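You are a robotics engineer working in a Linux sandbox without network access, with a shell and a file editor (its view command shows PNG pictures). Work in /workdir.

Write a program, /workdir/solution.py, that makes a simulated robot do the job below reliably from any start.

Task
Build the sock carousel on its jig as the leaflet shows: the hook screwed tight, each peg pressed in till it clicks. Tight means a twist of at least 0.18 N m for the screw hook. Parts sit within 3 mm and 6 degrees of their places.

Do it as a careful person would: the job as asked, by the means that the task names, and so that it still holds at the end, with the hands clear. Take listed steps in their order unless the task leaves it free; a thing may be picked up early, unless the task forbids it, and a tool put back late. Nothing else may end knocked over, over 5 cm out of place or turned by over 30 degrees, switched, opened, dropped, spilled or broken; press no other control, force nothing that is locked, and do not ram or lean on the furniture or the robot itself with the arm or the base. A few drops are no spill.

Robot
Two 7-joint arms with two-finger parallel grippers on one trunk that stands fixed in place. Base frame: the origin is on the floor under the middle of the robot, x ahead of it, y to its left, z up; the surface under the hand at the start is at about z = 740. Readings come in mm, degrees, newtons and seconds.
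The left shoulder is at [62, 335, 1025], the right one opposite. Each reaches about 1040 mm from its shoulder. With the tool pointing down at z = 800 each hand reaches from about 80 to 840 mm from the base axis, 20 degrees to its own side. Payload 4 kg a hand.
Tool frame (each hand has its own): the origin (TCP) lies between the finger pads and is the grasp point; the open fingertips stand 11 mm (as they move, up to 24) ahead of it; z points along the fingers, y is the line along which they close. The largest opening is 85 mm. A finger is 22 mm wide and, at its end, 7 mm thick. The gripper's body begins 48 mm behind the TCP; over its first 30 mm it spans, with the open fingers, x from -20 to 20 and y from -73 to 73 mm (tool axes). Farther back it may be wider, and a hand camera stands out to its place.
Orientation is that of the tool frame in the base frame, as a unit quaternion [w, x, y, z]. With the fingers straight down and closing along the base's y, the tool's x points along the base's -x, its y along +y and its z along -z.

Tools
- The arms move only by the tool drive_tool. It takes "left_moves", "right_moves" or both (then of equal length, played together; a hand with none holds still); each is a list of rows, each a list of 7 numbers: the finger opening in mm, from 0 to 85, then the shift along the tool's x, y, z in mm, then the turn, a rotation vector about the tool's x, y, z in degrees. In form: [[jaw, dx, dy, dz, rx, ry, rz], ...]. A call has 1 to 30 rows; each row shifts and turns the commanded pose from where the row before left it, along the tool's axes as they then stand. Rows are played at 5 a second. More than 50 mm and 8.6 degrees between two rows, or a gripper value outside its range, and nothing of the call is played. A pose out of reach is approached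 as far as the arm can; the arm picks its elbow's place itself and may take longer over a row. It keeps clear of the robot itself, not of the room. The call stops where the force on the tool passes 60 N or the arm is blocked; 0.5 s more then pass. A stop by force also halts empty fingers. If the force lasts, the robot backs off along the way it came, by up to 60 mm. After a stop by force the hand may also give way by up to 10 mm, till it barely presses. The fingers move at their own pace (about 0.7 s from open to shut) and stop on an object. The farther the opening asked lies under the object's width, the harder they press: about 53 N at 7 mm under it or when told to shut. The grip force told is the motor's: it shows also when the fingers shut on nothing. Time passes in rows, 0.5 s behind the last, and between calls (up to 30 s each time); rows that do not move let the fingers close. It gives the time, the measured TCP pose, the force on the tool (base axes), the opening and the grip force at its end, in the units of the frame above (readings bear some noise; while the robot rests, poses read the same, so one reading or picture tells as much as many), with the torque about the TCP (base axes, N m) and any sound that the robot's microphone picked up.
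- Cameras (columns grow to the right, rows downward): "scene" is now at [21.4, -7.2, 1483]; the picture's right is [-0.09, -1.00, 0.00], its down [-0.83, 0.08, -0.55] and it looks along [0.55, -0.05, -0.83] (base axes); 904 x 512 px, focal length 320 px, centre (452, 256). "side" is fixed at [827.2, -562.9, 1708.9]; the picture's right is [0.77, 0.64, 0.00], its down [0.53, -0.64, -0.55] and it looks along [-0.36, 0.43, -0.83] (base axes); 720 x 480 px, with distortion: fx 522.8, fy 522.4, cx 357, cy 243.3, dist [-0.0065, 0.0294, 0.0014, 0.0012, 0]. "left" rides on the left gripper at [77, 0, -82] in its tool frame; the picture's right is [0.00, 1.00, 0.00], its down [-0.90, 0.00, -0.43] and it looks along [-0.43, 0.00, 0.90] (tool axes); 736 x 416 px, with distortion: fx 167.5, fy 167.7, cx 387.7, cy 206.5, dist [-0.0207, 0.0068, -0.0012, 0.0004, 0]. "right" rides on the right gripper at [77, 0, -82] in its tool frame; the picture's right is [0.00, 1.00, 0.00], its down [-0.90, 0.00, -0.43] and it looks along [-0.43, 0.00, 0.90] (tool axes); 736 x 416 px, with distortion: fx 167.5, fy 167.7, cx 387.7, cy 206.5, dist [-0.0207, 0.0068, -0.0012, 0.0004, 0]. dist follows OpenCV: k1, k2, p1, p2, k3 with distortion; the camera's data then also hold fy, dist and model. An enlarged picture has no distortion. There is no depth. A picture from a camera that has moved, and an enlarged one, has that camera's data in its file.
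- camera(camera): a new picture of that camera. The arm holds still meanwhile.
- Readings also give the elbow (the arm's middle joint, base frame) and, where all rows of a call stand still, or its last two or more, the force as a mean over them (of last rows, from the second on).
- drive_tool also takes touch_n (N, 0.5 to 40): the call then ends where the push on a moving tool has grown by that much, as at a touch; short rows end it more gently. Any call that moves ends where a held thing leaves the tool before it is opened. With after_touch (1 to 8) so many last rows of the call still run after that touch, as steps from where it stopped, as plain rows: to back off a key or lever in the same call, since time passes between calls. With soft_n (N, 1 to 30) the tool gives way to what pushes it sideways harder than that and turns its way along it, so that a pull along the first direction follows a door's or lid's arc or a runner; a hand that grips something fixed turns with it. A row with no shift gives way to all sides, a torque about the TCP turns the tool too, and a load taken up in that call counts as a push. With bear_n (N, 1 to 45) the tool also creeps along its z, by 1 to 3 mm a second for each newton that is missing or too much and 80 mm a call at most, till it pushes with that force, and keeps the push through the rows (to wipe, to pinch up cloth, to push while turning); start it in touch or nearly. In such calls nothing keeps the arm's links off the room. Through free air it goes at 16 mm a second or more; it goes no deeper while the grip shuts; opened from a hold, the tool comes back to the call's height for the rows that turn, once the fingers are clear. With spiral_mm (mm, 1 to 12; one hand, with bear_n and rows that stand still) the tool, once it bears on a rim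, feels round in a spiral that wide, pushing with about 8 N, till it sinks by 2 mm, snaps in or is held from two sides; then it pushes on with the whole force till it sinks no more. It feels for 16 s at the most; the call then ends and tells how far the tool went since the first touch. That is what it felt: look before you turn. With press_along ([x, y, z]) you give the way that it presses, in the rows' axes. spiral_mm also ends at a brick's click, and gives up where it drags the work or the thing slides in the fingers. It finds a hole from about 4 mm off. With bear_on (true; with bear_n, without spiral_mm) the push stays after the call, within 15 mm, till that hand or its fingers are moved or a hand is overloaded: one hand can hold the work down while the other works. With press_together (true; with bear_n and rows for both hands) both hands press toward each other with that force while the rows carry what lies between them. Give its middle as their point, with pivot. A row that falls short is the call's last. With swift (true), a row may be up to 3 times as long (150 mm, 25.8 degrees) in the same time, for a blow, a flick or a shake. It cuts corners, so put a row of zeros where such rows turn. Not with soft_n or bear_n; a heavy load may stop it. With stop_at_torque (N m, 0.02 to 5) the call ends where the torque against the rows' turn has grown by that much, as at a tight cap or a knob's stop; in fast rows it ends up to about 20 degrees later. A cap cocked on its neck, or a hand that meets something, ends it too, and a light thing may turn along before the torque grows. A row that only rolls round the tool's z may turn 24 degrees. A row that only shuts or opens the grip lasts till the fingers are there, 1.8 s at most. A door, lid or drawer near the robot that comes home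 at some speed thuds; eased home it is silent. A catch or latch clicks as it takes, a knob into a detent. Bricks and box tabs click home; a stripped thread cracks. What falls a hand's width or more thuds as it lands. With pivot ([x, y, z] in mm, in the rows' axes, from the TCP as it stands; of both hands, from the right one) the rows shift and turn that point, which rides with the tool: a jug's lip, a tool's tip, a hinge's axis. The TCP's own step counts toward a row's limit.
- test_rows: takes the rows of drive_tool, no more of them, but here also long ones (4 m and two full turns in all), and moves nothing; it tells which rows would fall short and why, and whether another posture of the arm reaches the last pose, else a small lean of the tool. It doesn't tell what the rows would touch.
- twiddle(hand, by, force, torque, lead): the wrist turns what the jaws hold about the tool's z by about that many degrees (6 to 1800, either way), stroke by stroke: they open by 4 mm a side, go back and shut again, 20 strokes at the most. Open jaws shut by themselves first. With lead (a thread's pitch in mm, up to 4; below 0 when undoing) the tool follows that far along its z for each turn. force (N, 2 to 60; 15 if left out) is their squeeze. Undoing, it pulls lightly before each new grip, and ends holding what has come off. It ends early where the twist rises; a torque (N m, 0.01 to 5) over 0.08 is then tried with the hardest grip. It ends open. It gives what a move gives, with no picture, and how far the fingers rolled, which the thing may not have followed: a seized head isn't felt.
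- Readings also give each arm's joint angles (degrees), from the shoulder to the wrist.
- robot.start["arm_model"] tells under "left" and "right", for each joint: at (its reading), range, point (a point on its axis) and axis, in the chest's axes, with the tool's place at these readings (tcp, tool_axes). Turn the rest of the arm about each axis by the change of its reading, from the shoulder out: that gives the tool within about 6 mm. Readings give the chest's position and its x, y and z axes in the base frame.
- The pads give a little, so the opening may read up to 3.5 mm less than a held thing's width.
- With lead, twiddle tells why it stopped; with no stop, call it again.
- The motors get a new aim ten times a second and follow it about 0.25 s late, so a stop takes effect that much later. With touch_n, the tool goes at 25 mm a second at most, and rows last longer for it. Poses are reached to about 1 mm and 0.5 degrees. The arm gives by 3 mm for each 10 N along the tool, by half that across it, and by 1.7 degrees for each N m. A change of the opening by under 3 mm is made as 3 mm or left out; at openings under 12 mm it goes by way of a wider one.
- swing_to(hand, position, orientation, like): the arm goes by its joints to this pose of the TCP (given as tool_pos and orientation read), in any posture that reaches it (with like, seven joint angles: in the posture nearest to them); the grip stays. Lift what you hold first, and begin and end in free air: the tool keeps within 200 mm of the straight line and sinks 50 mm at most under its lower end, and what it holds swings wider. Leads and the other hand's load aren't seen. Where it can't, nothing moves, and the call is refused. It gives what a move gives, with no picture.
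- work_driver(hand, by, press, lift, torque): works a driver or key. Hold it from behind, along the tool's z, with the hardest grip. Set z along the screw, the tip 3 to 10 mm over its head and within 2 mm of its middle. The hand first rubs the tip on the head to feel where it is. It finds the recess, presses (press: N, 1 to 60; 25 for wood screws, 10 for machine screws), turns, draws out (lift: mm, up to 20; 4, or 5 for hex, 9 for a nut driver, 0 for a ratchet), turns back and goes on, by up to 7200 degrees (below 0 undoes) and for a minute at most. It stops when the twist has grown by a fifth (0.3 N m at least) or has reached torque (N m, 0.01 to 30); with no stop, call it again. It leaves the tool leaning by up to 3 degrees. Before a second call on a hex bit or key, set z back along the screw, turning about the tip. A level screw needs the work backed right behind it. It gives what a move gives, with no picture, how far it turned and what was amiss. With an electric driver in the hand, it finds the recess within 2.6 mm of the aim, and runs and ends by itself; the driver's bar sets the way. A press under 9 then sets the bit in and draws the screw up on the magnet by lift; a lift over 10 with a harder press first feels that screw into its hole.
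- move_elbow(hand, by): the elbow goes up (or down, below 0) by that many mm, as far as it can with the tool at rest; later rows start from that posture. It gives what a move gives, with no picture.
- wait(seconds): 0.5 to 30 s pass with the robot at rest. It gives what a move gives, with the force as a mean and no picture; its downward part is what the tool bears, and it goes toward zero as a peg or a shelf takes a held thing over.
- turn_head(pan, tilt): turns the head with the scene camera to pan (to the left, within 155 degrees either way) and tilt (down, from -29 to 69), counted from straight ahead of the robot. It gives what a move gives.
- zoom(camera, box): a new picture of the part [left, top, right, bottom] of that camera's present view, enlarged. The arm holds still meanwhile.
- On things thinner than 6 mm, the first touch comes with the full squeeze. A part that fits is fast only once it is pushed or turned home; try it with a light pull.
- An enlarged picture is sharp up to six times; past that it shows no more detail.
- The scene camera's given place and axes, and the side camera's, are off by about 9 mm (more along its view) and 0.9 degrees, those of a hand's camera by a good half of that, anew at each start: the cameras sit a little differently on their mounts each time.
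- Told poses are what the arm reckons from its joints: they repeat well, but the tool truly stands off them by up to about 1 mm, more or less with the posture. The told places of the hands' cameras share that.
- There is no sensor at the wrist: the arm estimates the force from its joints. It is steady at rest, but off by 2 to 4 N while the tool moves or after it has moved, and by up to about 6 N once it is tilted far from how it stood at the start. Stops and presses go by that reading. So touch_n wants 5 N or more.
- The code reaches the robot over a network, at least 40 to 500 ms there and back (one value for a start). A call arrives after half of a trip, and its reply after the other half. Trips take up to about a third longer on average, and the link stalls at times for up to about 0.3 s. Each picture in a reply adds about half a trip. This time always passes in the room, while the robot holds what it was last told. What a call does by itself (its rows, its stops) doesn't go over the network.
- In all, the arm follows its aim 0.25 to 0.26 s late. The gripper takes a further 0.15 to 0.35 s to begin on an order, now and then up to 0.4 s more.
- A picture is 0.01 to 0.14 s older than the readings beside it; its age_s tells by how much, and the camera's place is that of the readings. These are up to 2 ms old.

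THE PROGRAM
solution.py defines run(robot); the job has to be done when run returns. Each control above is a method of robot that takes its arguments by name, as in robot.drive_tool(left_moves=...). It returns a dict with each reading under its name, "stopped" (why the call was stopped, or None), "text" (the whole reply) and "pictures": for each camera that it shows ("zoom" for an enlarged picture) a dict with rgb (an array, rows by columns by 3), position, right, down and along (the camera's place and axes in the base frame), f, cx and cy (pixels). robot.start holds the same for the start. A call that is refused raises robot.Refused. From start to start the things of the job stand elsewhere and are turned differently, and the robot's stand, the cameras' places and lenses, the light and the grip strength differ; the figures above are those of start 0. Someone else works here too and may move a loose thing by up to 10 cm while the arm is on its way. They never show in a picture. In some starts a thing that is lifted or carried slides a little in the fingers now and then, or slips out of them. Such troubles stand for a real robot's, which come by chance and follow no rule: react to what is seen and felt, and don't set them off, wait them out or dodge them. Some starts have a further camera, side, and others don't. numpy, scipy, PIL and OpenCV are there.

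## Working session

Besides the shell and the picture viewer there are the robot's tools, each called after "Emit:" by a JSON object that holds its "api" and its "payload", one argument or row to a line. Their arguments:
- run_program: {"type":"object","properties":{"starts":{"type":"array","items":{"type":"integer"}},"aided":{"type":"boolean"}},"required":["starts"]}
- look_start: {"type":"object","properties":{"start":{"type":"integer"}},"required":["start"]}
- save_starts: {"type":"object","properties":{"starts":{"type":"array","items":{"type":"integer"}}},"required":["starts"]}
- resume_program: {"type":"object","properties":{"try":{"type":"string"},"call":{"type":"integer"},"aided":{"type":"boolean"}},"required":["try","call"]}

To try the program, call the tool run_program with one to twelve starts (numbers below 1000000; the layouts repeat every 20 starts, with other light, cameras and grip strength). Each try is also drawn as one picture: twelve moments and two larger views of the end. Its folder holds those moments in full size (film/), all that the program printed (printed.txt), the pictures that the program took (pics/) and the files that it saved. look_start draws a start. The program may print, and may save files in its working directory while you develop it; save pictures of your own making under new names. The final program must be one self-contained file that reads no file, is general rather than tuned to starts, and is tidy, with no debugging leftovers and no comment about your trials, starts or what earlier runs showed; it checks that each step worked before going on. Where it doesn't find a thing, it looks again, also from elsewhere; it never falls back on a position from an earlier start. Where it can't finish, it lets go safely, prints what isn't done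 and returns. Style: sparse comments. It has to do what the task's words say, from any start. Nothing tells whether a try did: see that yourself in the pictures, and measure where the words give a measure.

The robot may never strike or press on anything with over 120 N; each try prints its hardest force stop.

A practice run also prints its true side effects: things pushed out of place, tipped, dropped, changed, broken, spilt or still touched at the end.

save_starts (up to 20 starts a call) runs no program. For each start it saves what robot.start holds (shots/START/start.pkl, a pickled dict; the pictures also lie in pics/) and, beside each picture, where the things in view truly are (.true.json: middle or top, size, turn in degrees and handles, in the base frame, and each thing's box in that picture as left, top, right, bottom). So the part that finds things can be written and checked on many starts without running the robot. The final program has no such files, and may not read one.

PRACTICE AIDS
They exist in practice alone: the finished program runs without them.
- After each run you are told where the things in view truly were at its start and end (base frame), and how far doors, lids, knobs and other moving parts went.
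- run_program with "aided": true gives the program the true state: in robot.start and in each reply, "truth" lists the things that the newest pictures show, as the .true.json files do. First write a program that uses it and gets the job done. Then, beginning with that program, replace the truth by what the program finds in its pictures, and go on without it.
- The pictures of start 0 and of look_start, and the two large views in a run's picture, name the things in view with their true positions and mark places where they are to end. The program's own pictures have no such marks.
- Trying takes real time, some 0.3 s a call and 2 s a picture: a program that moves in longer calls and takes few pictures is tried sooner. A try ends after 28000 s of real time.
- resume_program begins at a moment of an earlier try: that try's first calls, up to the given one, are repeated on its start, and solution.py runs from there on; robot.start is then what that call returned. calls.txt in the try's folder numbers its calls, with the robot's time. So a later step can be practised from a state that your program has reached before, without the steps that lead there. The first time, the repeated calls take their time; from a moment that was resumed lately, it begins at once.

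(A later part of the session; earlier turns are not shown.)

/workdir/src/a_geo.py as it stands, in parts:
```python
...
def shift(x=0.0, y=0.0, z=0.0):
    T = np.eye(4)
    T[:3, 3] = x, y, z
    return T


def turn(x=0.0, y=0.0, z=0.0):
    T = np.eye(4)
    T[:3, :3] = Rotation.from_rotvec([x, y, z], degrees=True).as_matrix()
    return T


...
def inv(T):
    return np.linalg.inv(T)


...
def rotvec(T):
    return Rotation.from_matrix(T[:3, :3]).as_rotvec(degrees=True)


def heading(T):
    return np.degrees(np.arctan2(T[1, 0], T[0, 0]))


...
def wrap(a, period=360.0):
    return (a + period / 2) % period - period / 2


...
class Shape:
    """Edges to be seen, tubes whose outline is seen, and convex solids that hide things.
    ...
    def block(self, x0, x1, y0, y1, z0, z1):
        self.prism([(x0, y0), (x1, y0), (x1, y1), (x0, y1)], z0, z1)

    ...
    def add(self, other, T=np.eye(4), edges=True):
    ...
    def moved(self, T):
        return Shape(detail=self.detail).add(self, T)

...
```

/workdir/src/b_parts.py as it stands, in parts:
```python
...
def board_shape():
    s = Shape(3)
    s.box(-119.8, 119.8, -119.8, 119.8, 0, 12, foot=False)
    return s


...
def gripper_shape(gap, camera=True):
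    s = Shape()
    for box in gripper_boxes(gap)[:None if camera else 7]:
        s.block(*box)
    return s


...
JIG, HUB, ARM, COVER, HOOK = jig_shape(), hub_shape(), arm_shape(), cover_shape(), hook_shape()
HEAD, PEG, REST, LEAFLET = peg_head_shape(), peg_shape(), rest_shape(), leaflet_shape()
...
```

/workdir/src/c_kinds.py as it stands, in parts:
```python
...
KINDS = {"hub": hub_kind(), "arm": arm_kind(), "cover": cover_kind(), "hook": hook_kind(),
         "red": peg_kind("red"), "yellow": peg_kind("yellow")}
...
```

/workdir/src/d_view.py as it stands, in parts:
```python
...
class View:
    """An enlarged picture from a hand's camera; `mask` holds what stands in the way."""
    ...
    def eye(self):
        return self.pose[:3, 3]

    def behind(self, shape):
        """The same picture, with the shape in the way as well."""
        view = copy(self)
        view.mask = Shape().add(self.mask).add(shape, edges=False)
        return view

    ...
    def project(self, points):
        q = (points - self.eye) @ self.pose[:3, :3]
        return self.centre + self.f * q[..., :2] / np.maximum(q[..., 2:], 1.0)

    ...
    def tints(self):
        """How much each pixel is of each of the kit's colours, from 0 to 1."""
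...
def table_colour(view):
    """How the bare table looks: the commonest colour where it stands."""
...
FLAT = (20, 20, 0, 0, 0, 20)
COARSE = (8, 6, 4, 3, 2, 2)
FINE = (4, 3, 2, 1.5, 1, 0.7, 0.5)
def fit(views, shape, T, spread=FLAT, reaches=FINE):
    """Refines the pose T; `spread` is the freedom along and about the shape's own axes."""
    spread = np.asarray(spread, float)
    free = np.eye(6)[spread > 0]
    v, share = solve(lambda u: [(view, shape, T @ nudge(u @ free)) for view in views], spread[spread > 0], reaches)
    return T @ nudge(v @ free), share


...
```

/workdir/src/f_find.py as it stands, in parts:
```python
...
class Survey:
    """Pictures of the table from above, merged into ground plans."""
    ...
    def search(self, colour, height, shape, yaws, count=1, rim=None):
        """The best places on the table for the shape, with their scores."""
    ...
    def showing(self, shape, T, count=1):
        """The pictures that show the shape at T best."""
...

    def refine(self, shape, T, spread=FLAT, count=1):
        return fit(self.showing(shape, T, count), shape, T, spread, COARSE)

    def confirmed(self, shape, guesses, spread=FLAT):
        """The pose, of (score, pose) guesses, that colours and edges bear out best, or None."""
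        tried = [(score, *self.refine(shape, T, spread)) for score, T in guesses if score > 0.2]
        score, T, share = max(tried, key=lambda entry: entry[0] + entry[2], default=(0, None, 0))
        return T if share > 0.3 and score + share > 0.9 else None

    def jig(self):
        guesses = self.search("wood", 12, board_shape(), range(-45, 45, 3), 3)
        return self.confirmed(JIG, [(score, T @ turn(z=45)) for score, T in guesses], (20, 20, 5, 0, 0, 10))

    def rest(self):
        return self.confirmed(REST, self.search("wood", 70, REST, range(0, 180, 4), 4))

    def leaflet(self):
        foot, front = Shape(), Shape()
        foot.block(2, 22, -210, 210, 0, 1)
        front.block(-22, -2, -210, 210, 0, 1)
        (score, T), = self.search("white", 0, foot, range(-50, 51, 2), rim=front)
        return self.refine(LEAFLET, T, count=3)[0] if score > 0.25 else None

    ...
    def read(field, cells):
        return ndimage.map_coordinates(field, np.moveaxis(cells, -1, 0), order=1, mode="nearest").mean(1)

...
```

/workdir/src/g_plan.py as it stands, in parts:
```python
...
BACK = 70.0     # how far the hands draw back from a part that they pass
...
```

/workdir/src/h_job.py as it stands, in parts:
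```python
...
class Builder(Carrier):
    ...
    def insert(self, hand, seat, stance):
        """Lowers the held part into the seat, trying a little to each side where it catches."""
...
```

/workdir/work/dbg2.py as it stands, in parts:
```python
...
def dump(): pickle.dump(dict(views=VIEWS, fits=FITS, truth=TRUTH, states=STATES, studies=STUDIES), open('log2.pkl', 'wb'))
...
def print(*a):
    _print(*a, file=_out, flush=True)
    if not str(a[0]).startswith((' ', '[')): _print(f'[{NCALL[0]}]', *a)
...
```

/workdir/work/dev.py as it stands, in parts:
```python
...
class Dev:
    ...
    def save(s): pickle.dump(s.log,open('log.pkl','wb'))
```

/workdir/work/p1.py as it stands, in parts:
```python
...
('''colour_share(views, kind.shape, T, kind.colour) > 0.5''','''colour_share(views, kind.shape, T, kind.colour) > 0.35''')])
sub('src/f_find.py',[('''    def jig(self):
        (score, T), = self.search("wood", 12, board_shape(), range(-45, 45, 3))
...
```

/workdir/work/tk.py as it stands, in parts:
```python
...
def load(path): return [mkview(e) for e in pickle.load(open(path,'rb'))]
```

View /workdir/work/m.png

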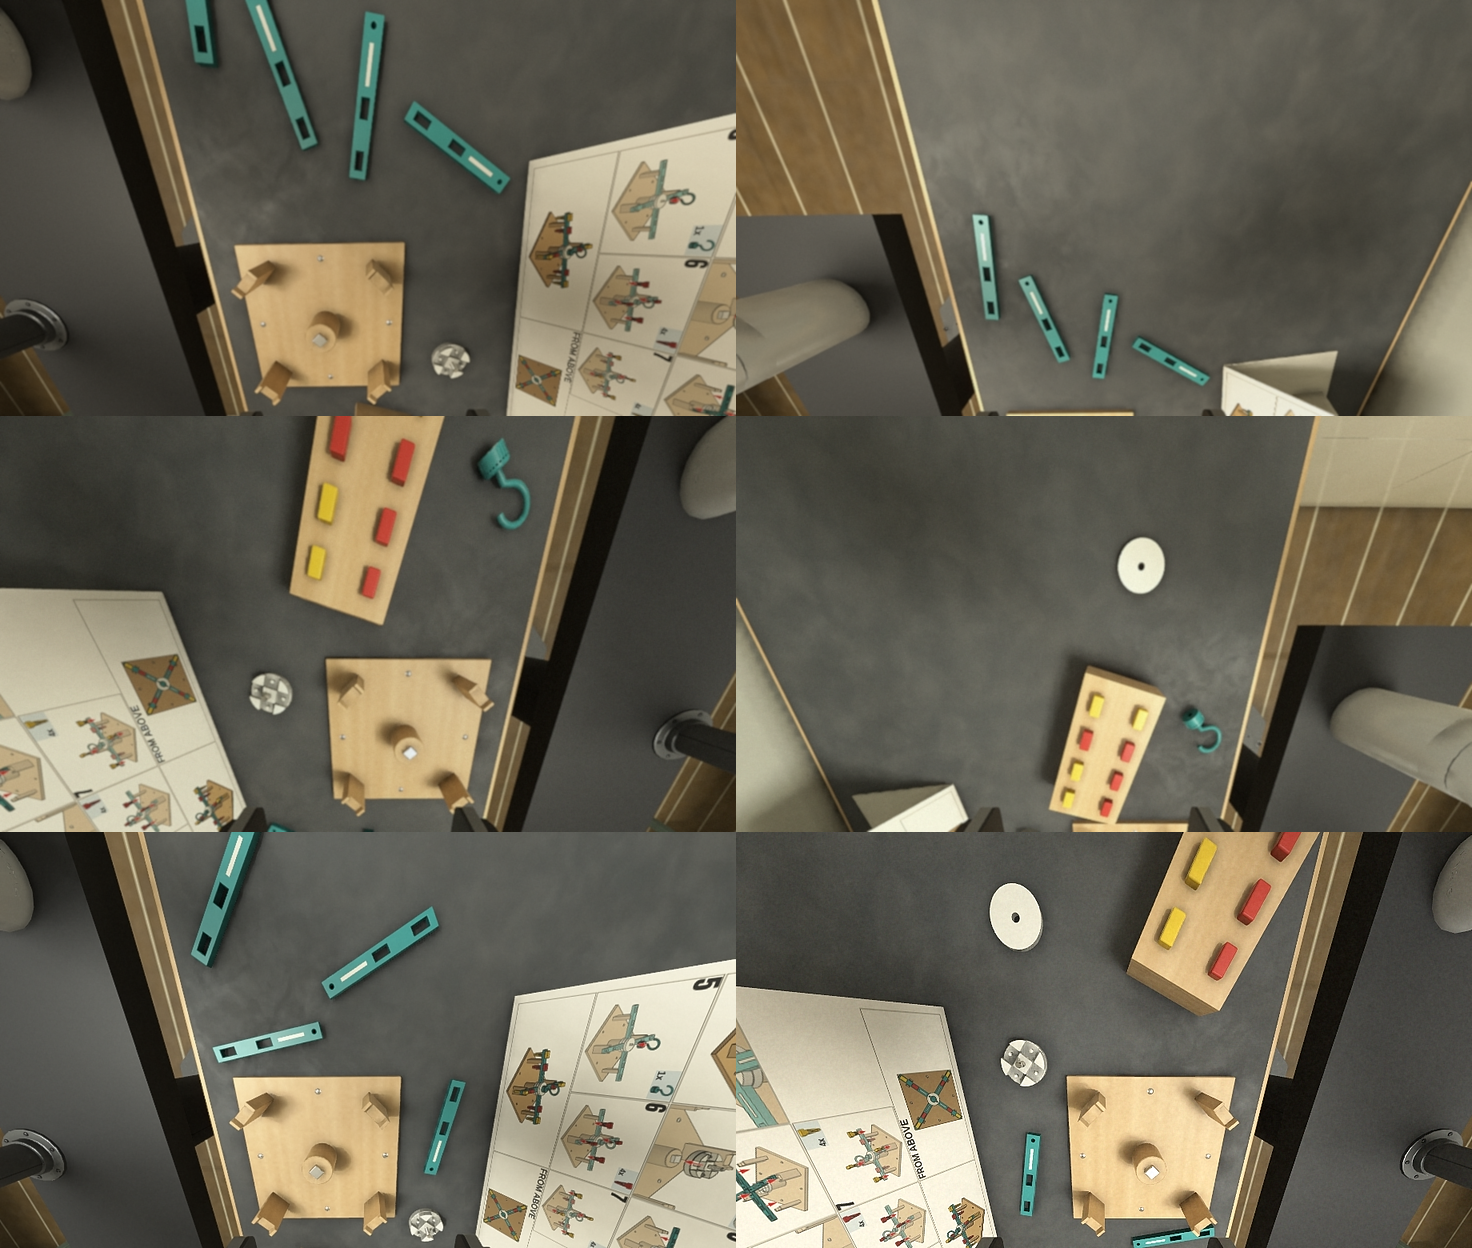

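```bash
cd /workdir; cat > work/rp.py <<'E'
import sys, json, types, glob; sys.path.insert(0,'/workdir')
exec(''.join(open(f).read() for f in sorted(glob.glob('/workdir/src/[a-y]_*.py'))))
from PIL import Image
np.set_printoptions(precision=2, suppress=True, linewidth=200)
def pic(f):
    d=json.load(open(f[:-4]+'.json')); d['rgb']=np.array(Image.open(f).convert('RGB')); return d
def stub(run,side):
    h=types.SimpleNamespace(offset=np.zeros(3), mount=np.eye(4), side=side)
    v=View(pic(f'{run}/pics/000_{side}.png'),h)
    h.grey=table_colour(v.behind(gripper_shape(85,False).moved(v.tool))); return h
def first_views(run,n=4):
    H=[stub(run,s) for s in('left','right')]; vs=[]
    for k,f in enumerate(sorted(glob.glob(f'{run}/pics/*_zoom.png'))[:n]):
        v=View(pic(f),H[k//2%2]); v.mask.add(gripper_shape(85,False),v.tool); vs.append(v)
    return vs
E
cat > work/t72.py <<'E'
exec(open('work/rp.py').read())
for run in ('runs/060_start1035','runs/060_start1028'):
    vs=first_views(run); s=Survey(vs); print([v.hand.grey for v in vs[::2]])
    j=s.jig(); print('jig',None if j is None else j[:3,3]); s.known=JIG.moved(j)
    r=s.rest(); print('rest',None if r is None else r[:3,3])
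    foot, front = Shape(), Shape(); foot.block(2, 22, -210, 210, 0, 1); front.block(-22, -2, -210, 210, 0, 1)
    print([(round(a,2),T[:3,3],heading(T)) for a,T in s.search("white", 0, foot, range(-50, 51, 2), rim=front)])
    Image.fromarray((np.hstack([np.vstack([v.tints['white'] for v in vs[::2]]),np.vstack([v.tints['wood'] for v in vs[::2]])])*255).astype(np.uint8)).resize((900,508)).save(f'work/m{run[-4:]}.png')
    for v in vs[::2]:
        px=v.project(np.array([[T for T in (730,0,800)],(720,150,760)],float)).astype(int)
        print([v.tone[min(y,415),min(x,735)] for x,y in px])
E
python work/t72.py
```

```text
[array([84.48, 82.14, 72.9 ], dtype=float32), array([80.84, 80.81, 72.87], dtype=float32)]
jig NoneTraceback (most recent call last):
  File "/workdir/work/t72.py", line 4, in <module>
    j=s.jig(); print('jig',None if j is None else j[:3,3]); s.known=JIG.moved(j)
                                                                    ~~~~~~~~~^^^
  File "<string>", line 181, in moved
  File "<string>", line 170, in add
  File "<string>", line 41, in apply
TypeError: 'NoneType' object is not subscriptable
```

View /workdir/work/m1035.png

```text
The path /workdir/work/m1035.png does not exist. Please provide a valid path.
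```

```bash
cd /workdir; cat > work/t72.py <<'E'
exec(open('work/rp.py').read())
for run in ('runs/060_start1035','runs/060_start1028'):
    vs=first_views(run); s=Survey(vs); print([v.hand.grey for v in vs[::2]])
    for score,T in s.search("wood", 12, board_shape(), range(-45, 45, 3), 3):
        U,share=s.refine(JIG,T@turn(z=45),(20, 20, 5, 0, 0, 10)); print('  jig',round(score,2),T[:3,3],heading(T),U[:3,3],round(share,2))
    j=s.jig(); print('jig',None if j is None else j[:3,3]); s.known=JIG.moved(shift(413,0,740)@turn(z=45))
    r=s.rest(); print('rest',None if r is None else r[:3,3])
    foot, front = Shape(), Shape(); foot.block(2, 22, -210, 210, 0, 1); front.block(-22, -2, -210, 210, 0, 1)
    print([(round(a,2),T[:3,3],heading(T)) for a,T in s.search("white", 0, foot, range(-50, 51, 2), rim=front)])
    Image.fromarray((np.hstack([np.vstack([v.tints['white'] for v in vs[::2]]),np.vstack([v.tints['wood'] for v in vs[::2]])])*255).astype(np.uint8)).resize((900,508)).save(f'work/m{run[-4:]}.png')
E
python work/t72.py
```

```text
[array([84.48, 82.14, 72.9 ], dtype=float32), array([80.84, 80.81, 72.87], dtype=float32)]
  jig 0.83 [415.   -2.5 740. ] 3.0000000000000004 [417.11  -1.21 735.01] 0.2
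  jig 0.46 [ 490. -280.  740.] 18.0 [ 490.68 -276.95  736.18] 0.11
  jig 0.28 [ 190. -545.  740.] 18.0 [ 187.21 -547.27  736.4 ] 0.1
jig None
rest [ 484.4  -284.47  740.  ]
[(np.float64(0.81), array([717.5,  10. , 740. ]), np.float64(8.0))]
[array([90.32, 91.31, 85.16], dtype=float32), array([99.67, 99.79, 93.05], dtype=float32)]
  jig 0.8 [410.   0. 740.] 3.0000000000000004 [414.16   1.78 741.41] 0.24
  jig 0.47 [ 315. -300.  740.] -12.0 [ 311.81 -300.6   739.06] 0.18
  jig 0.26 [ 172.5 -550.   740. ] 6.000000000000001 [ 170.05 -548.26  742.63] 0.16
jig None
rest [ 360.72 -312.53  740.  ]
[(np.float64(0.67), array([682.5,   5. , 740. ]), np.float64(4.0))]
```

View /workdir/work/m1035.png

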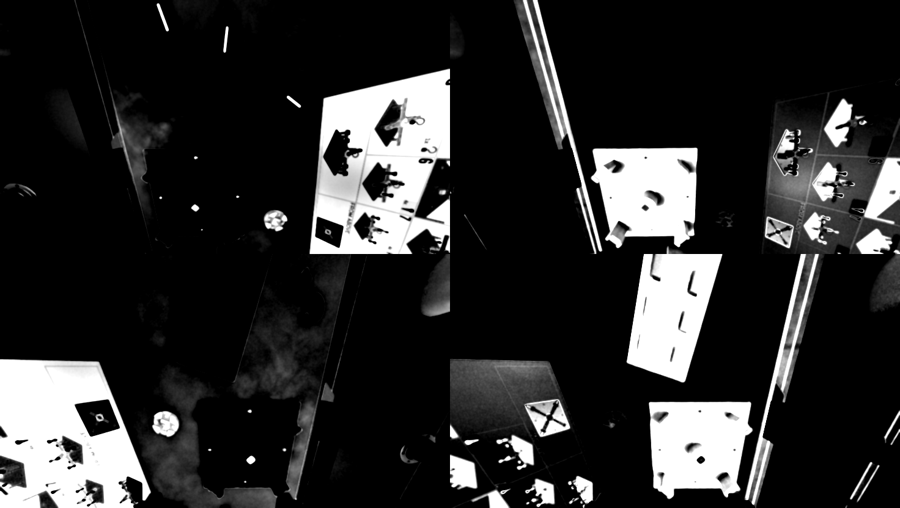

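```bash
cd /workdir; nproc; cat > work/t73.py <<'E'
exec(open('work/rp.py').read())
from multiprocessing import Pool
import os, pickle
W=pickle.load(open('work/worlds.pkl','rb'))
WIDE=(16,12,10,*COARSE)
def one(run):
    try:
        vs=first_views(run); s=Survey(vs); n=int(run.split('start')[1]); J,R=W[n%20][:2]
        if len(vs)<4 or abs(vs[0].eye[2]-1161)>15 or abs(vs[3].eye[1]+456)>15: return None
        out=[]
        for shape,T0,guesses,spread,per in ((JIG,J,[(a,T@turn(z=45)) for a,T in s.search("wood", 12, board_shape(), range(-45, 45, 3), 3)],(20,20,5,0,0,10),90),(REST,R,None,FLAT,180)):
            if guesses is None: s.known=JIG.moved(J); guesses=s.search("wood", 70, REST, range(0, 180, 4), 4)
            rows=[]
            for score,T in guesses:
                v=s.showing(shape,T)
                a=fit(v,shape,T,spread,COARSE); b=fit(v,shape,T,spread,WIDE)
                c=max([a]+[fit(v,shape,T@turn(z=z),spread,COARSE) for z in(-3,3)],key=lambda e:e[1])
                d=max([b]+[fit(v,shape,T@turn(z=z),spread,WIDE) for z in(-3,3)],key=lambda e:e[1])
                rows.append([score,np.linalg.norm((T-T0)[:2,3])]+[x for U,sh in(a,b,c,d) for x in (sh,np.linalg.norm((U-T0)[:2,3]),abs(wrap(heading(U)-heading(T0),per)))])
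            out.append(np.array(rows))
        return run,out
    except Exception as e: return None
if __name__=='__main__':
    runs=sorted(r for r in glob.glob('runs/0[3-6]*') if os.path.exists(r+'/pics/000_left.png'))
    with Pool(4) as P: res=[r for r in P.map(one,runs) if r]
    pickle.dump(res,open('work/t73.pkl','wb')); print(len(runs),len(res))
E
time timeout 570 python work/t73.py
```

```text
2
97 97
real	1m30.012s
user	2m53.393s
sys	0m2.443s
```

```bash
cd /workdir; python - <<'E'
import pickle, numpy as np
np.set_printoptions(precision=2, suppress=True, linewidth=200)
res=pickle.load(open('work/t73.pkl','rb'))
for k,name in enumerate(('jig','rest')):
    good=np.array([r[1][k][r[1][k][:,1].argmin()] for r in res]); bad=np.vstack([r[1][k][r[1][k][:,1]>30] for r in res])
    print(name,'true: colour',np.percentile(good[:,0],[0,5,50]),'off',good[:,1].max(),'false colour max',bad[:,0].max())
    for j,v in enumerate('abcd'):
        print('  ',v,'share',np.percentile(good[:,2+3*j],[0,2,5,20,50]),'pos',np.percentile(good[:,3+3*j],[50,95,100]),'yaw',np.percentile(good[:,4+3*j],[50,95,100]),'sum min',(good[:,0]+good[:,2+3*j]).min().round(2),'| false sum',(bad[:,0]+bad[:,2+3*j]).max().round(2),'share',bad[:,2+3*j].max().round(2))
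    for i in np.argsort(good[:,2])[:5]: print('    ',res[i][0],good[i])
E
```

```text
jig true: colour [0.67 0.79 0.86] off 20.019441609901246 false colour max 0.5342754125595093
   a share [0.2  0.27 0.58 0.72 0.77] pos [ 7.91 15.04 21.74] yaw [0.27 1.12 1.95] sum min 1.02 | false sum 0.75 share 0.23
   b share [0.6  0.65 0.7  0.73 0.77] pos [ 8.33 15.04 21.74] yaw [0.27 0.82 1.22] sum min 1.42 | false sum 0.75 share 0.25
   c share [0.3  0.62 0.68 0.73 0.77] pos [ 8.08 15.04 21.74] yaw [0.28 0.86 1.56] sum min 1.1 | false sum 0.75 share 0.24
   d share [0.6  0.65 0.7  0.73 0.77] pos [ 8.33 15.04 21.74] yaw [0.27 0.82 1.22] sum min 1.42 | false sum 0.75 share 0.26
     runs/060_start1035 [ 0.83  5.41  0.2   7.28  1.95  0.65 11.83  0.11  0.67 11.81  0.11  0.66 11.83  0.11]
     runs/060_start1028 [0.8  2.95 0.24 5.04 1.4  0.73 8.33 0.54 0.3  6.11 0.35 0.73 8.33 0.54]
     runs/060_start1031 [0.84 3.06 0.27 3.59 1.69 0.7  7.6  0.31 0.71 7.61 0.31 0.71 7.6  0.31]
     runs/060_start1034 [ 0.83  7.36  0.3   6.62  0.22  0.75 11.8   0.11  0.36 11.45  1.56  0.75 11.8   0.11]
     runs/047_start221 [0.83 5.32 0.34 2.43 0.62 0.76 8.69 0.28 0.76 8.71 0.33 0.76 8.69 0.28]
rest true: colour [0.74 0.8  0.88] off 22.940183404747003 false colour max 0.5030720233917236
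   a share [0.46 0.48 0.5  0.52 0.66] pos [ 8.31 17.37 22.83] yaw [0.23 1.29 1.74] sum min 1.24 | false sum 1.08 share 0.62
   b share [0.44 0.46 0.5  0.52 0.66] pos [ 8.21 17.37 22.84] yaw [0.25 1.29 1.66] sum min 1.24 | false sum 1.1 share 0.64
   c share [0.46 0.48 0.5  0.52 0.66] pos [ 8.31 17.37 22.83] yaw [0.23 1.29 1.74] sum min 1.24 | false sum 1.08 share 0.67
   d share [0.44 0.46 0.5  0.52 0.67] pos [ 8.21 17.37 22.84] yaw [0.25 1.29 1.66] sum min 1.24 | false sum 1.26 share 0.76
     runs/057_start305 [0.85 7.34 0.46 8.77 1.74 0.57 3.71 0.7  0.46 8.77 1.74 0.57 3.71 0.7 ]
     runs/060_start1025 [0.85 9.17 0.46 8.81 1.11 0.44 5.58 1.1  0.46 8.81 1.11 0.44 5.58 1.1 ]
     runs/060_start1034 [0.91 8.06 0.48 7.37 0.56 0.48 7.36 0.56 0.48 7.37 0.56 0.48 7.36 0.56]
     runs/053_start305 [0.86 7.34 0.49 8.55 1.68 0.46 4.86 1.66 0.49 8.55 1.68 0.47 4.86 1.66]
     runs/057_start317 [ 0.89 13.19  0.5  11.98  0.21  0.5  11.98  0.21  0.5  11.98  0.21  0.5  11.98  0.21]
```

```bash
cd /workdir; python - <<'E'
p='src/f_find.py'; s=open(p).read()
old=s[s.index('    def refine(self'):s.index('    def jig(self')]
new='''    def confirmed(self, shape, guesses, spread=FLAT):
        """The pose, of (score, pose) guesses, that colours and edges bear out best, or None."""
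        tried = [(score, *fit(self.showing(shape, T), shape, T, spread, (16, 12, 10, *COARSE)))
                 for score, T in guesses if score > 0.2]
        score, T, share = max(tried, key=lambda entry: entry[0] + entry[2], default=(0, None, 0))
        return T if score + share > 0.9 else None

'''
s=s.replace(old,new)
old='self.refine(LEAFLET, T, count=3)[0]'; assert old in s
s=s.replace(old,'fit(self.showing(LEAFLET, T, 3), LEAFLET, T, FLAT, COARSE)[0]')
open(p,'w').write(s)
E
grep -n "refine" src/*.py; cat > work/zl.py <<'E'
import json,glob,sys
run=sys.argv[1]; a,b=map(float,sys.argv[2:4])
fs=sorted(glob.glob(run+'/pics/*_zoom.json'),key=lambda f:int(f.split('/')[-1].split('_')[0]))
zs=[l.split() for l in open(run+'/calls.txt') if 'zoom' in l]
print('; '.join(f"{f.split('/')[-1][:-10]} c{z[0]} {float(z[1]):.0f}s {[round(x) for x in json.load(open(f))['position']]}".replace(', ',',') for f,z in zip(fs,zs) if a<=float(z[1])<=b and json.load(open(f))['position'][2]<1150))
E
python work/zl.py runs/060_start1034 120 1050
```

```text
104 c87 129s [512,127,958]; 110 c92 138s [602,314,909]; 114 c95 142s [600,315,850]; 117 c98 146s [600,316,910]; 121 c101 151s [622,159,957]; 122 c102 151s [622,159,957]; 133 c112 169s [622,160,978]; 137 c115 173s [649,437,909]; 140 c118 177s [648,438,849]; 172 c146 218s [505,84,1083]; 175 c149 222s [591,190,1025]; 179 c152 225s [558,62,1082]; 182 c155 228s [636,-28,1038]; 185 c158 230s [535,-56,1061]; 188 c161 233s [499,31,1084]; 191 c164 236s [353,28,1026]; 195 c167 247s [679,307,908]; 222 c192 286s [506,83,1082]; 226 c195 289s [592,191,1024]; 229 c198 292s [558,62,1081]; 232 c201 295s [636,-28,1038]; 235 c204 298s [534,-55,1061]; 238 c207 300s [499,30,1084]; 241 c210 304s [353,29,1026]; 245 c213 317s [635,346,1003]; 248 c216 320s [659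,206,945]; 251 c219 323s [693,335,1001]; 254 c222 327s [762,373,931]; 257 c225 331s [729,451,980]; 261 c228 333s [656,392,1004]; 264 c231 336s [531,464,946]; 268 c234 349s [640,444,914]; 271 c237 353s [639,444,854]; 274 c240 357s [639,443,914]; 279 c245 366s [541,339,932]; 280 c246 367s [518,123,1005]; 322 c285 431s [504,81,1080]; 326 c288 434s [593,194,1024]; 329 c291 437s [559,61,1081]; 332 c294 440s [636,-26,1038]; 335 c297 443s [535,-55,1060]; 338 c300 446s [500,31,1084]; 341 c303 449s [353,27,1025]; 346 c307 466s [419,642,907]; 372 c332 505s [505,83,1082]; 375 c335 509s [591,190,1024]; 378 c338 512s [559,62,1081]; 382 c341 515s [637,-26,1038]; 385 c344 518s [534,-55,1061]; 388 c347 520s [500,31,1084]; 391 c350 523s [353,29,1025]; 394 c353 539s [493,525,1004]; 398 c356 542s [571,407,944]; 401 c359 545s [551,539,1000]; 404 c362 548s [667,635,929]; 407 c365 551s [539,659,979]; 410 c368 554s [496,577,1003]; 413 c371 557s [351,594,945]; 417 c374 574s [527,539,913]; 420 c377 578s [527,538,855]; 423 c380 582s [528,538,915]; 428 c385 591s [548,340,894]; 429 c386 592s [560,121,964]; 444 c400 617s [517,339,964]; 445 c401 617s [464,125,1019]; 460 c415 642s [539,-162,978]; 461 c416 643s [517,-376,1048]; 475 c430 669s [542,-58,976]; 476 c431 669s [518,-277,1048]; 491 c445 694s [540,240,931]; 492 c446 695s [517,22,1000]; 531 c483 754s [504,82,1084]; 534 c486 758s [592,193,1025]; 537 c489 761s [558,61,1081]; 540 c492 763s [636,-27,1037]; 543 c495 766s [534,-55,1059]; 546 c498 769s [500,31,1085]; 549 c501 772s [353,27,1025]; 552 c504 785s [501,439,910]; 578 c529 822s [505,84,1084]; 581 c532 826s [591,191,1025]; 584 c535 829s [559,62,1081]; 587 c538 831s [636,-27,1039]; 591 c541 834s [534,-56,1061]; 594 c544 837s [499,30,1084]; 597 c547 840s [352,28,1025]; 600 c550 854s [457,426,1001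]; 603 c553 857s [511,294,944]; 606 c556 860s [514,429,1000]; 609 c559 863s [646,502,926]; 612 c562 866s [526,549,979]; 615 c565 870s [466,476,1002]; 618 c568 873s [328,519,945]; 622 c571 889s [505,431,913]; 625 c574 893s [505,430,854]; 628 c577 897s [505,431,915]; 633 c582 909s [373,352,970]; 634 c583 909s [540,120,1049]; 642 c591 925s [542,173,1004]; 646 c594 931s [474,89,915]; 647 c595 931s [474,89,915]; 653 c601 940s [474,89,933]; 658 c606 949s [531,382,909]; 661 c609 953s [532,382,850]; 664 c612 958s [532,382,910]; 667 c615 962s [514,51,957]; 668 c616 962s [513,51,957]; 675 c623 974s [514,50,974]; 678 c626 977s [766,175,908]; 682 c629 982s [764,174,849]; 685 c632 986s [764,174,910]; 688 c635 990s [513,50,956]; 689 c636 990s [513,50,956]; 697 c644 1003s [513,49,976]; 700 c647 1008s [768,-28,916]; 703 c650 1012s [766,-30,858]; 706 c653 1016s [767,-30,918]; 709 c656 1020s [497,-8,988]; 710 c657 1021s [497,-8,988]; 716 c663 1031s [498,-8,998]; 722 c668 1040s [732,-334,923]; 725 c671 1045s [733,-331,861]; 728 c674 1049s [733,-332,921]
```

View /workdir/runs/060_start1034/film.png

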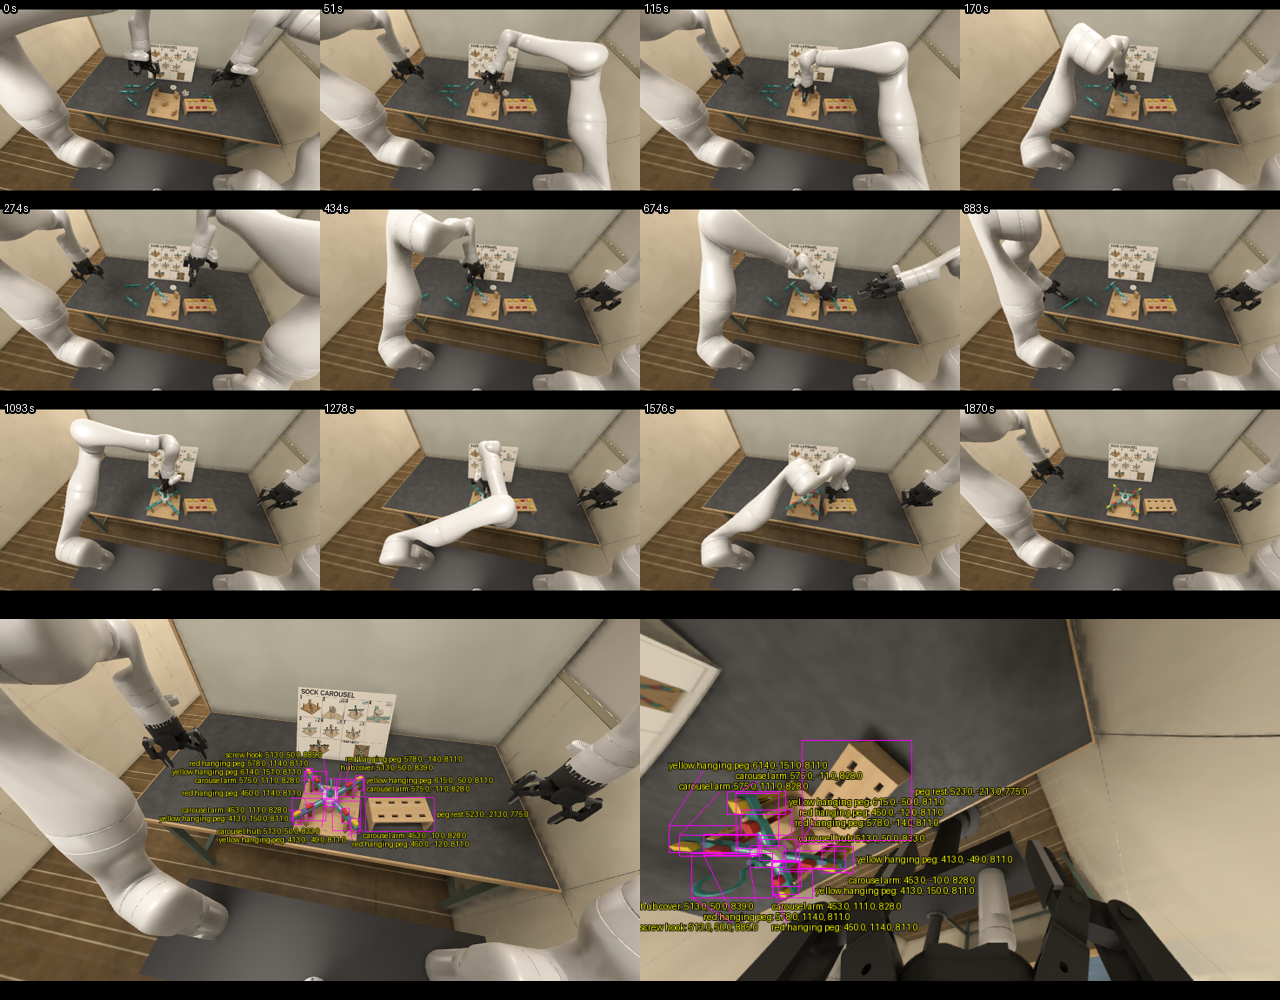

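```bash
cd /workdir; cat > work/mont.py <<'E'
import sys
from PIL import Image, ImageDraw
run=sys.argv[1]; ns=sys.argv[2:]; W,H=490,277
o=Image.new('RGB',(W*3,H*(-(-len(ns)//3))))
for k,n in enumerate(ns):
    i=Image.open(f'{run}/pics/{int(n):03d}_zoom.png').convert('RGB').resize((W,H)); ImageDraw.Draw(i).text((3,3),n,fill='yellow'); o.paste(i,(k%3*W,k//3*H))
o.save('work/m.png')
E
python work/mont.py runs/060_start1034 195 279 280 428 429 445 461 476 492 552 633 634
```

```text
(no output)
```

View /workdir/work/m.png

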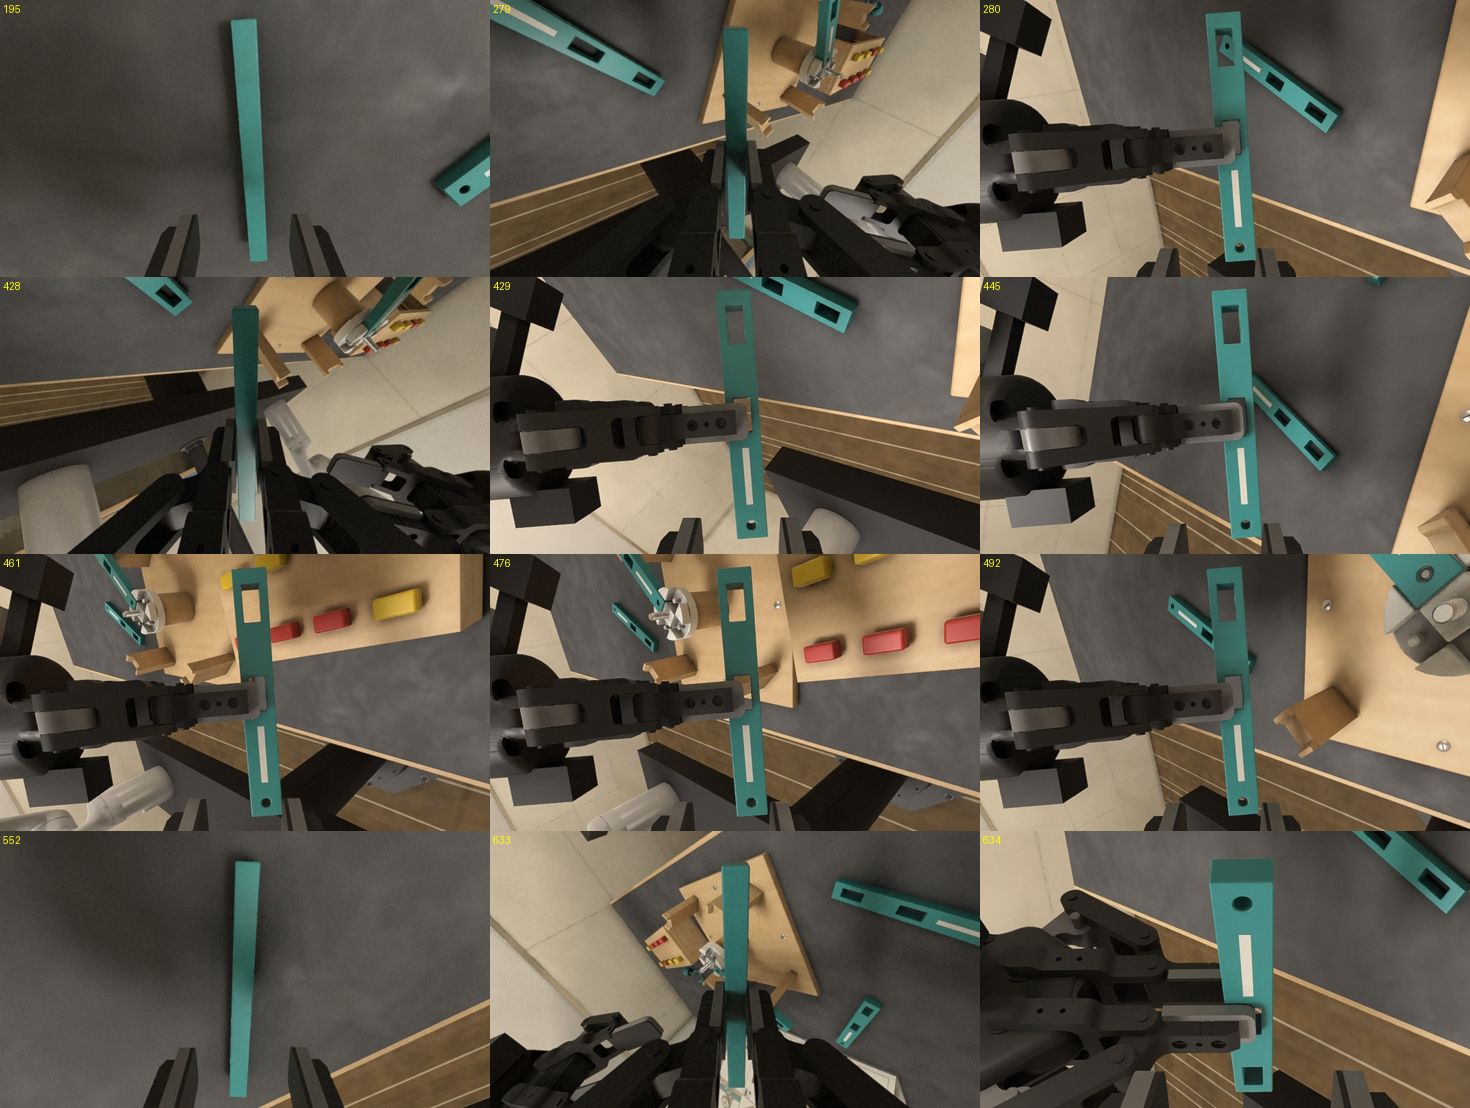

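```bash
cd /workdir; cat > work/t74.py <<'E'
exec(open('work/rp.py').read())
run='runs/060_start1034'; L,R=stub(run,'left'),stub(run,'right')
print('BACK',BACK)
for g,t in ((279,280),(428,429),(444,445),(633,634)):
    vg=View(pic(f'{run}/pics/{g}_zoom.png'),L); v=View(pic(f'{run}/pics/{t}_zoom.png'),R)
    v.mask.add(gripper_shape(42,False),v.tool); v=v.behind(gripper_shape(12).moved(vg.tool))
    res=[]
    for k,grip in enumerate(KINDS['arm'].grips):
        T=v.tool@shift(z=BACK)@inv(grip.pose)
        if abs((inv(T)@vg.tool)[2,2])>0.1: continue
        U,s=fit([v],ARM,T,(3,3,3,2,2,2),(8,6,*FINE)); U2,s2=fit([v],ARM,T,(6,6,6,3,3,3),(16,12,8,6,*FINE))
        res.append((round(s,2),round(s2,2),k,'giver in part',(inv(T)@vg.tool)[:3,3],(inv(T)@vg.tool)[:3,2],'moved',(inv(T)@U2)[:3,3],rotvec(inv(T)@U2)))
    print(t)
    for r in sorted(res,key=lambda r:-r[1])[:5]: print('  ',*r)
E
python work/t74.py
```

```text
BACK 70.0
280
   0.26 0.92 38 giver in part [-0.17 17.27  6.85] [ 0.08 -1.   -0.  ] moved [-5.49 -2.44  4.94] [2.44 0.41 4.35]
   0.2 0.92 40 giver in part [-0.58 17.27 11.86] [ 0.08 -1.    0.01] moved [-5.52 -2.43  9.23] [ 2.1  -7.28  4.51]
   0.25 0.75 36 giver in part [-0.26 17.27  1.74] [ 0.08 -1.   -0.01] moved [ 1.42 -1.98  1.58] [2.63 6.37 4.16]
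   0.19 0.62 5 giver in part [-33.42 -17.27  11.86] [-0.08  1.    0.01] moved [0.29 4.65 5.4 ] [-1.85  5.2   4.48]
   0.23 0.62 17 giver in part [-18.83 -17.27   6.85] [-0.08  1.   -0.  ] moved [-5.09  3.08  4.95] [-2.31 -0.13  4.34]
429
   0.65 0.96 12 giver in part [12.46 22.91 10.75] [ 0.08 -1.    0.01] moved [7.05 4.29 7.8 ] [-1.88 -8.02  4.24]
   0.64 0.96 40 giver in part [-5.54 22.91 10.75] [ 0.08 -1.    0.01] moved [-10.93   4.29   7.78] [-1.89 -7.98  4.24]
   0.94 0.95 8 giver in part [12.66 22.91  2.05] [ 0.08 -1.   -0.01] moved [6.53 4.28 0.94] [-1.22  7.14  4.44]
   0.75 0.95 10 giver in part [12.76 22.91  6.44] [ 0.08 -1.    0.  ] moved [6.94 4.28 4.35] [-1.56 -0.37  4.35]
   0.63 0.93 7 giver in part [12.06 22.91 -2.88] [ 0.08 -1.   -0.02] moved [ 5.73  4.27 -2.84] [-0.84 15.41  4.51]
445
   0.28 0.92 38 giver in part [ 1.52 17.22  8.47] [ 0.08 -1.   -0.01] moved [-6.28 -1.81  6.05] [ 2.61 -0.66  4.24]
   0.18 0.92 40 giver in part [ 0.87 17.22 13.7 ] [ 0.08 -1.   -0.  ] moved [-6.46 -1.8  10.18] [ 2.32 -8.36  4.42]
   0.13 0.67 31 giver in part [-53.52 -17.22   8.47] [-0.08  1.   -0.01] moved [8.32 5.77 4.92] [-2.54  1.29  4.14]
   0.15 0.66 29 giver in part [-53.64 -17.22   3.11] [-0.08  1.   -0.02] moved [8.47 5.77 6.91] [-3.   -2.26  4.07]
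   0.21 0.63 5 giver in part [-34.87 -17.22  13.7 ] [-0.08  1.   -0.  ] moved [1.14 3.94 5.74] [-2.08  6.76  4.37]
634
   0.2 0.74 41 giver in part [-49.89  25.55   7.8 ] [ 0.02 -1.    0.  ] moved [6.29 7.52 8.92] [-0.6  -0.04  0.5 ]
   0.17 0.64 34 giver in part [ -2.11 -25.55   7.8 ] [-0.02  1.    0.  ] moved [-9.34 -7.04  4.88] [0.7  4.17 0.5 ]
   0.21 0.64 39 giver in part [-49.75  25.55   3.04] [ 0.01 -1.    0.  ] moved [0.28 7.41 7.47] [-0.72 -1.21  0.41]
   0.17 0.63 11 giver in part [-31.75  25.55   3.04] [ 0.01 -1.    0.  ] moved [-0.45  7.29  8.47] [-0.75 -4.86  0.41]
   0.25 0.63 27 giver in part [-16.89  25.55   7.8 ] [ 0.02 -1.    0.  ] moved [8.59 7.24 9.2 ] [-0.74  0.04  0.47]
```

```bash
cd /workdir && ls && wc -l src/* && md5sum solution.py && cat work/mk.sh && grep -n "pass_on" -r src
```

```text
bak
pics
runs
shots
solution.py
src
start0
work
   234 src/a_geo.py
   185 src/b_parts.py
   137 src/c_kinds.py
   253 src/d_view.py
   194 src/e_hand.py
   202 src/f_find.py
   200 src/g_plan.py
   785 src/h_job.py
     8 src/y_run.py
  2198 total
575d74ddac396ea8ec7b33d920a34e84  solution.py
#!/bin/bash
cd /workdir; cat src/[a-y]_*.py "$@" > solution.py; python -c "compile(open('solution.py').read(),'s','exec')"; wc -l solution.py
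src/h_job.py:433:    def pass_on(self, giver, seat):
src/h_job.py:540:            if self.pass_on(hand, seat):
```

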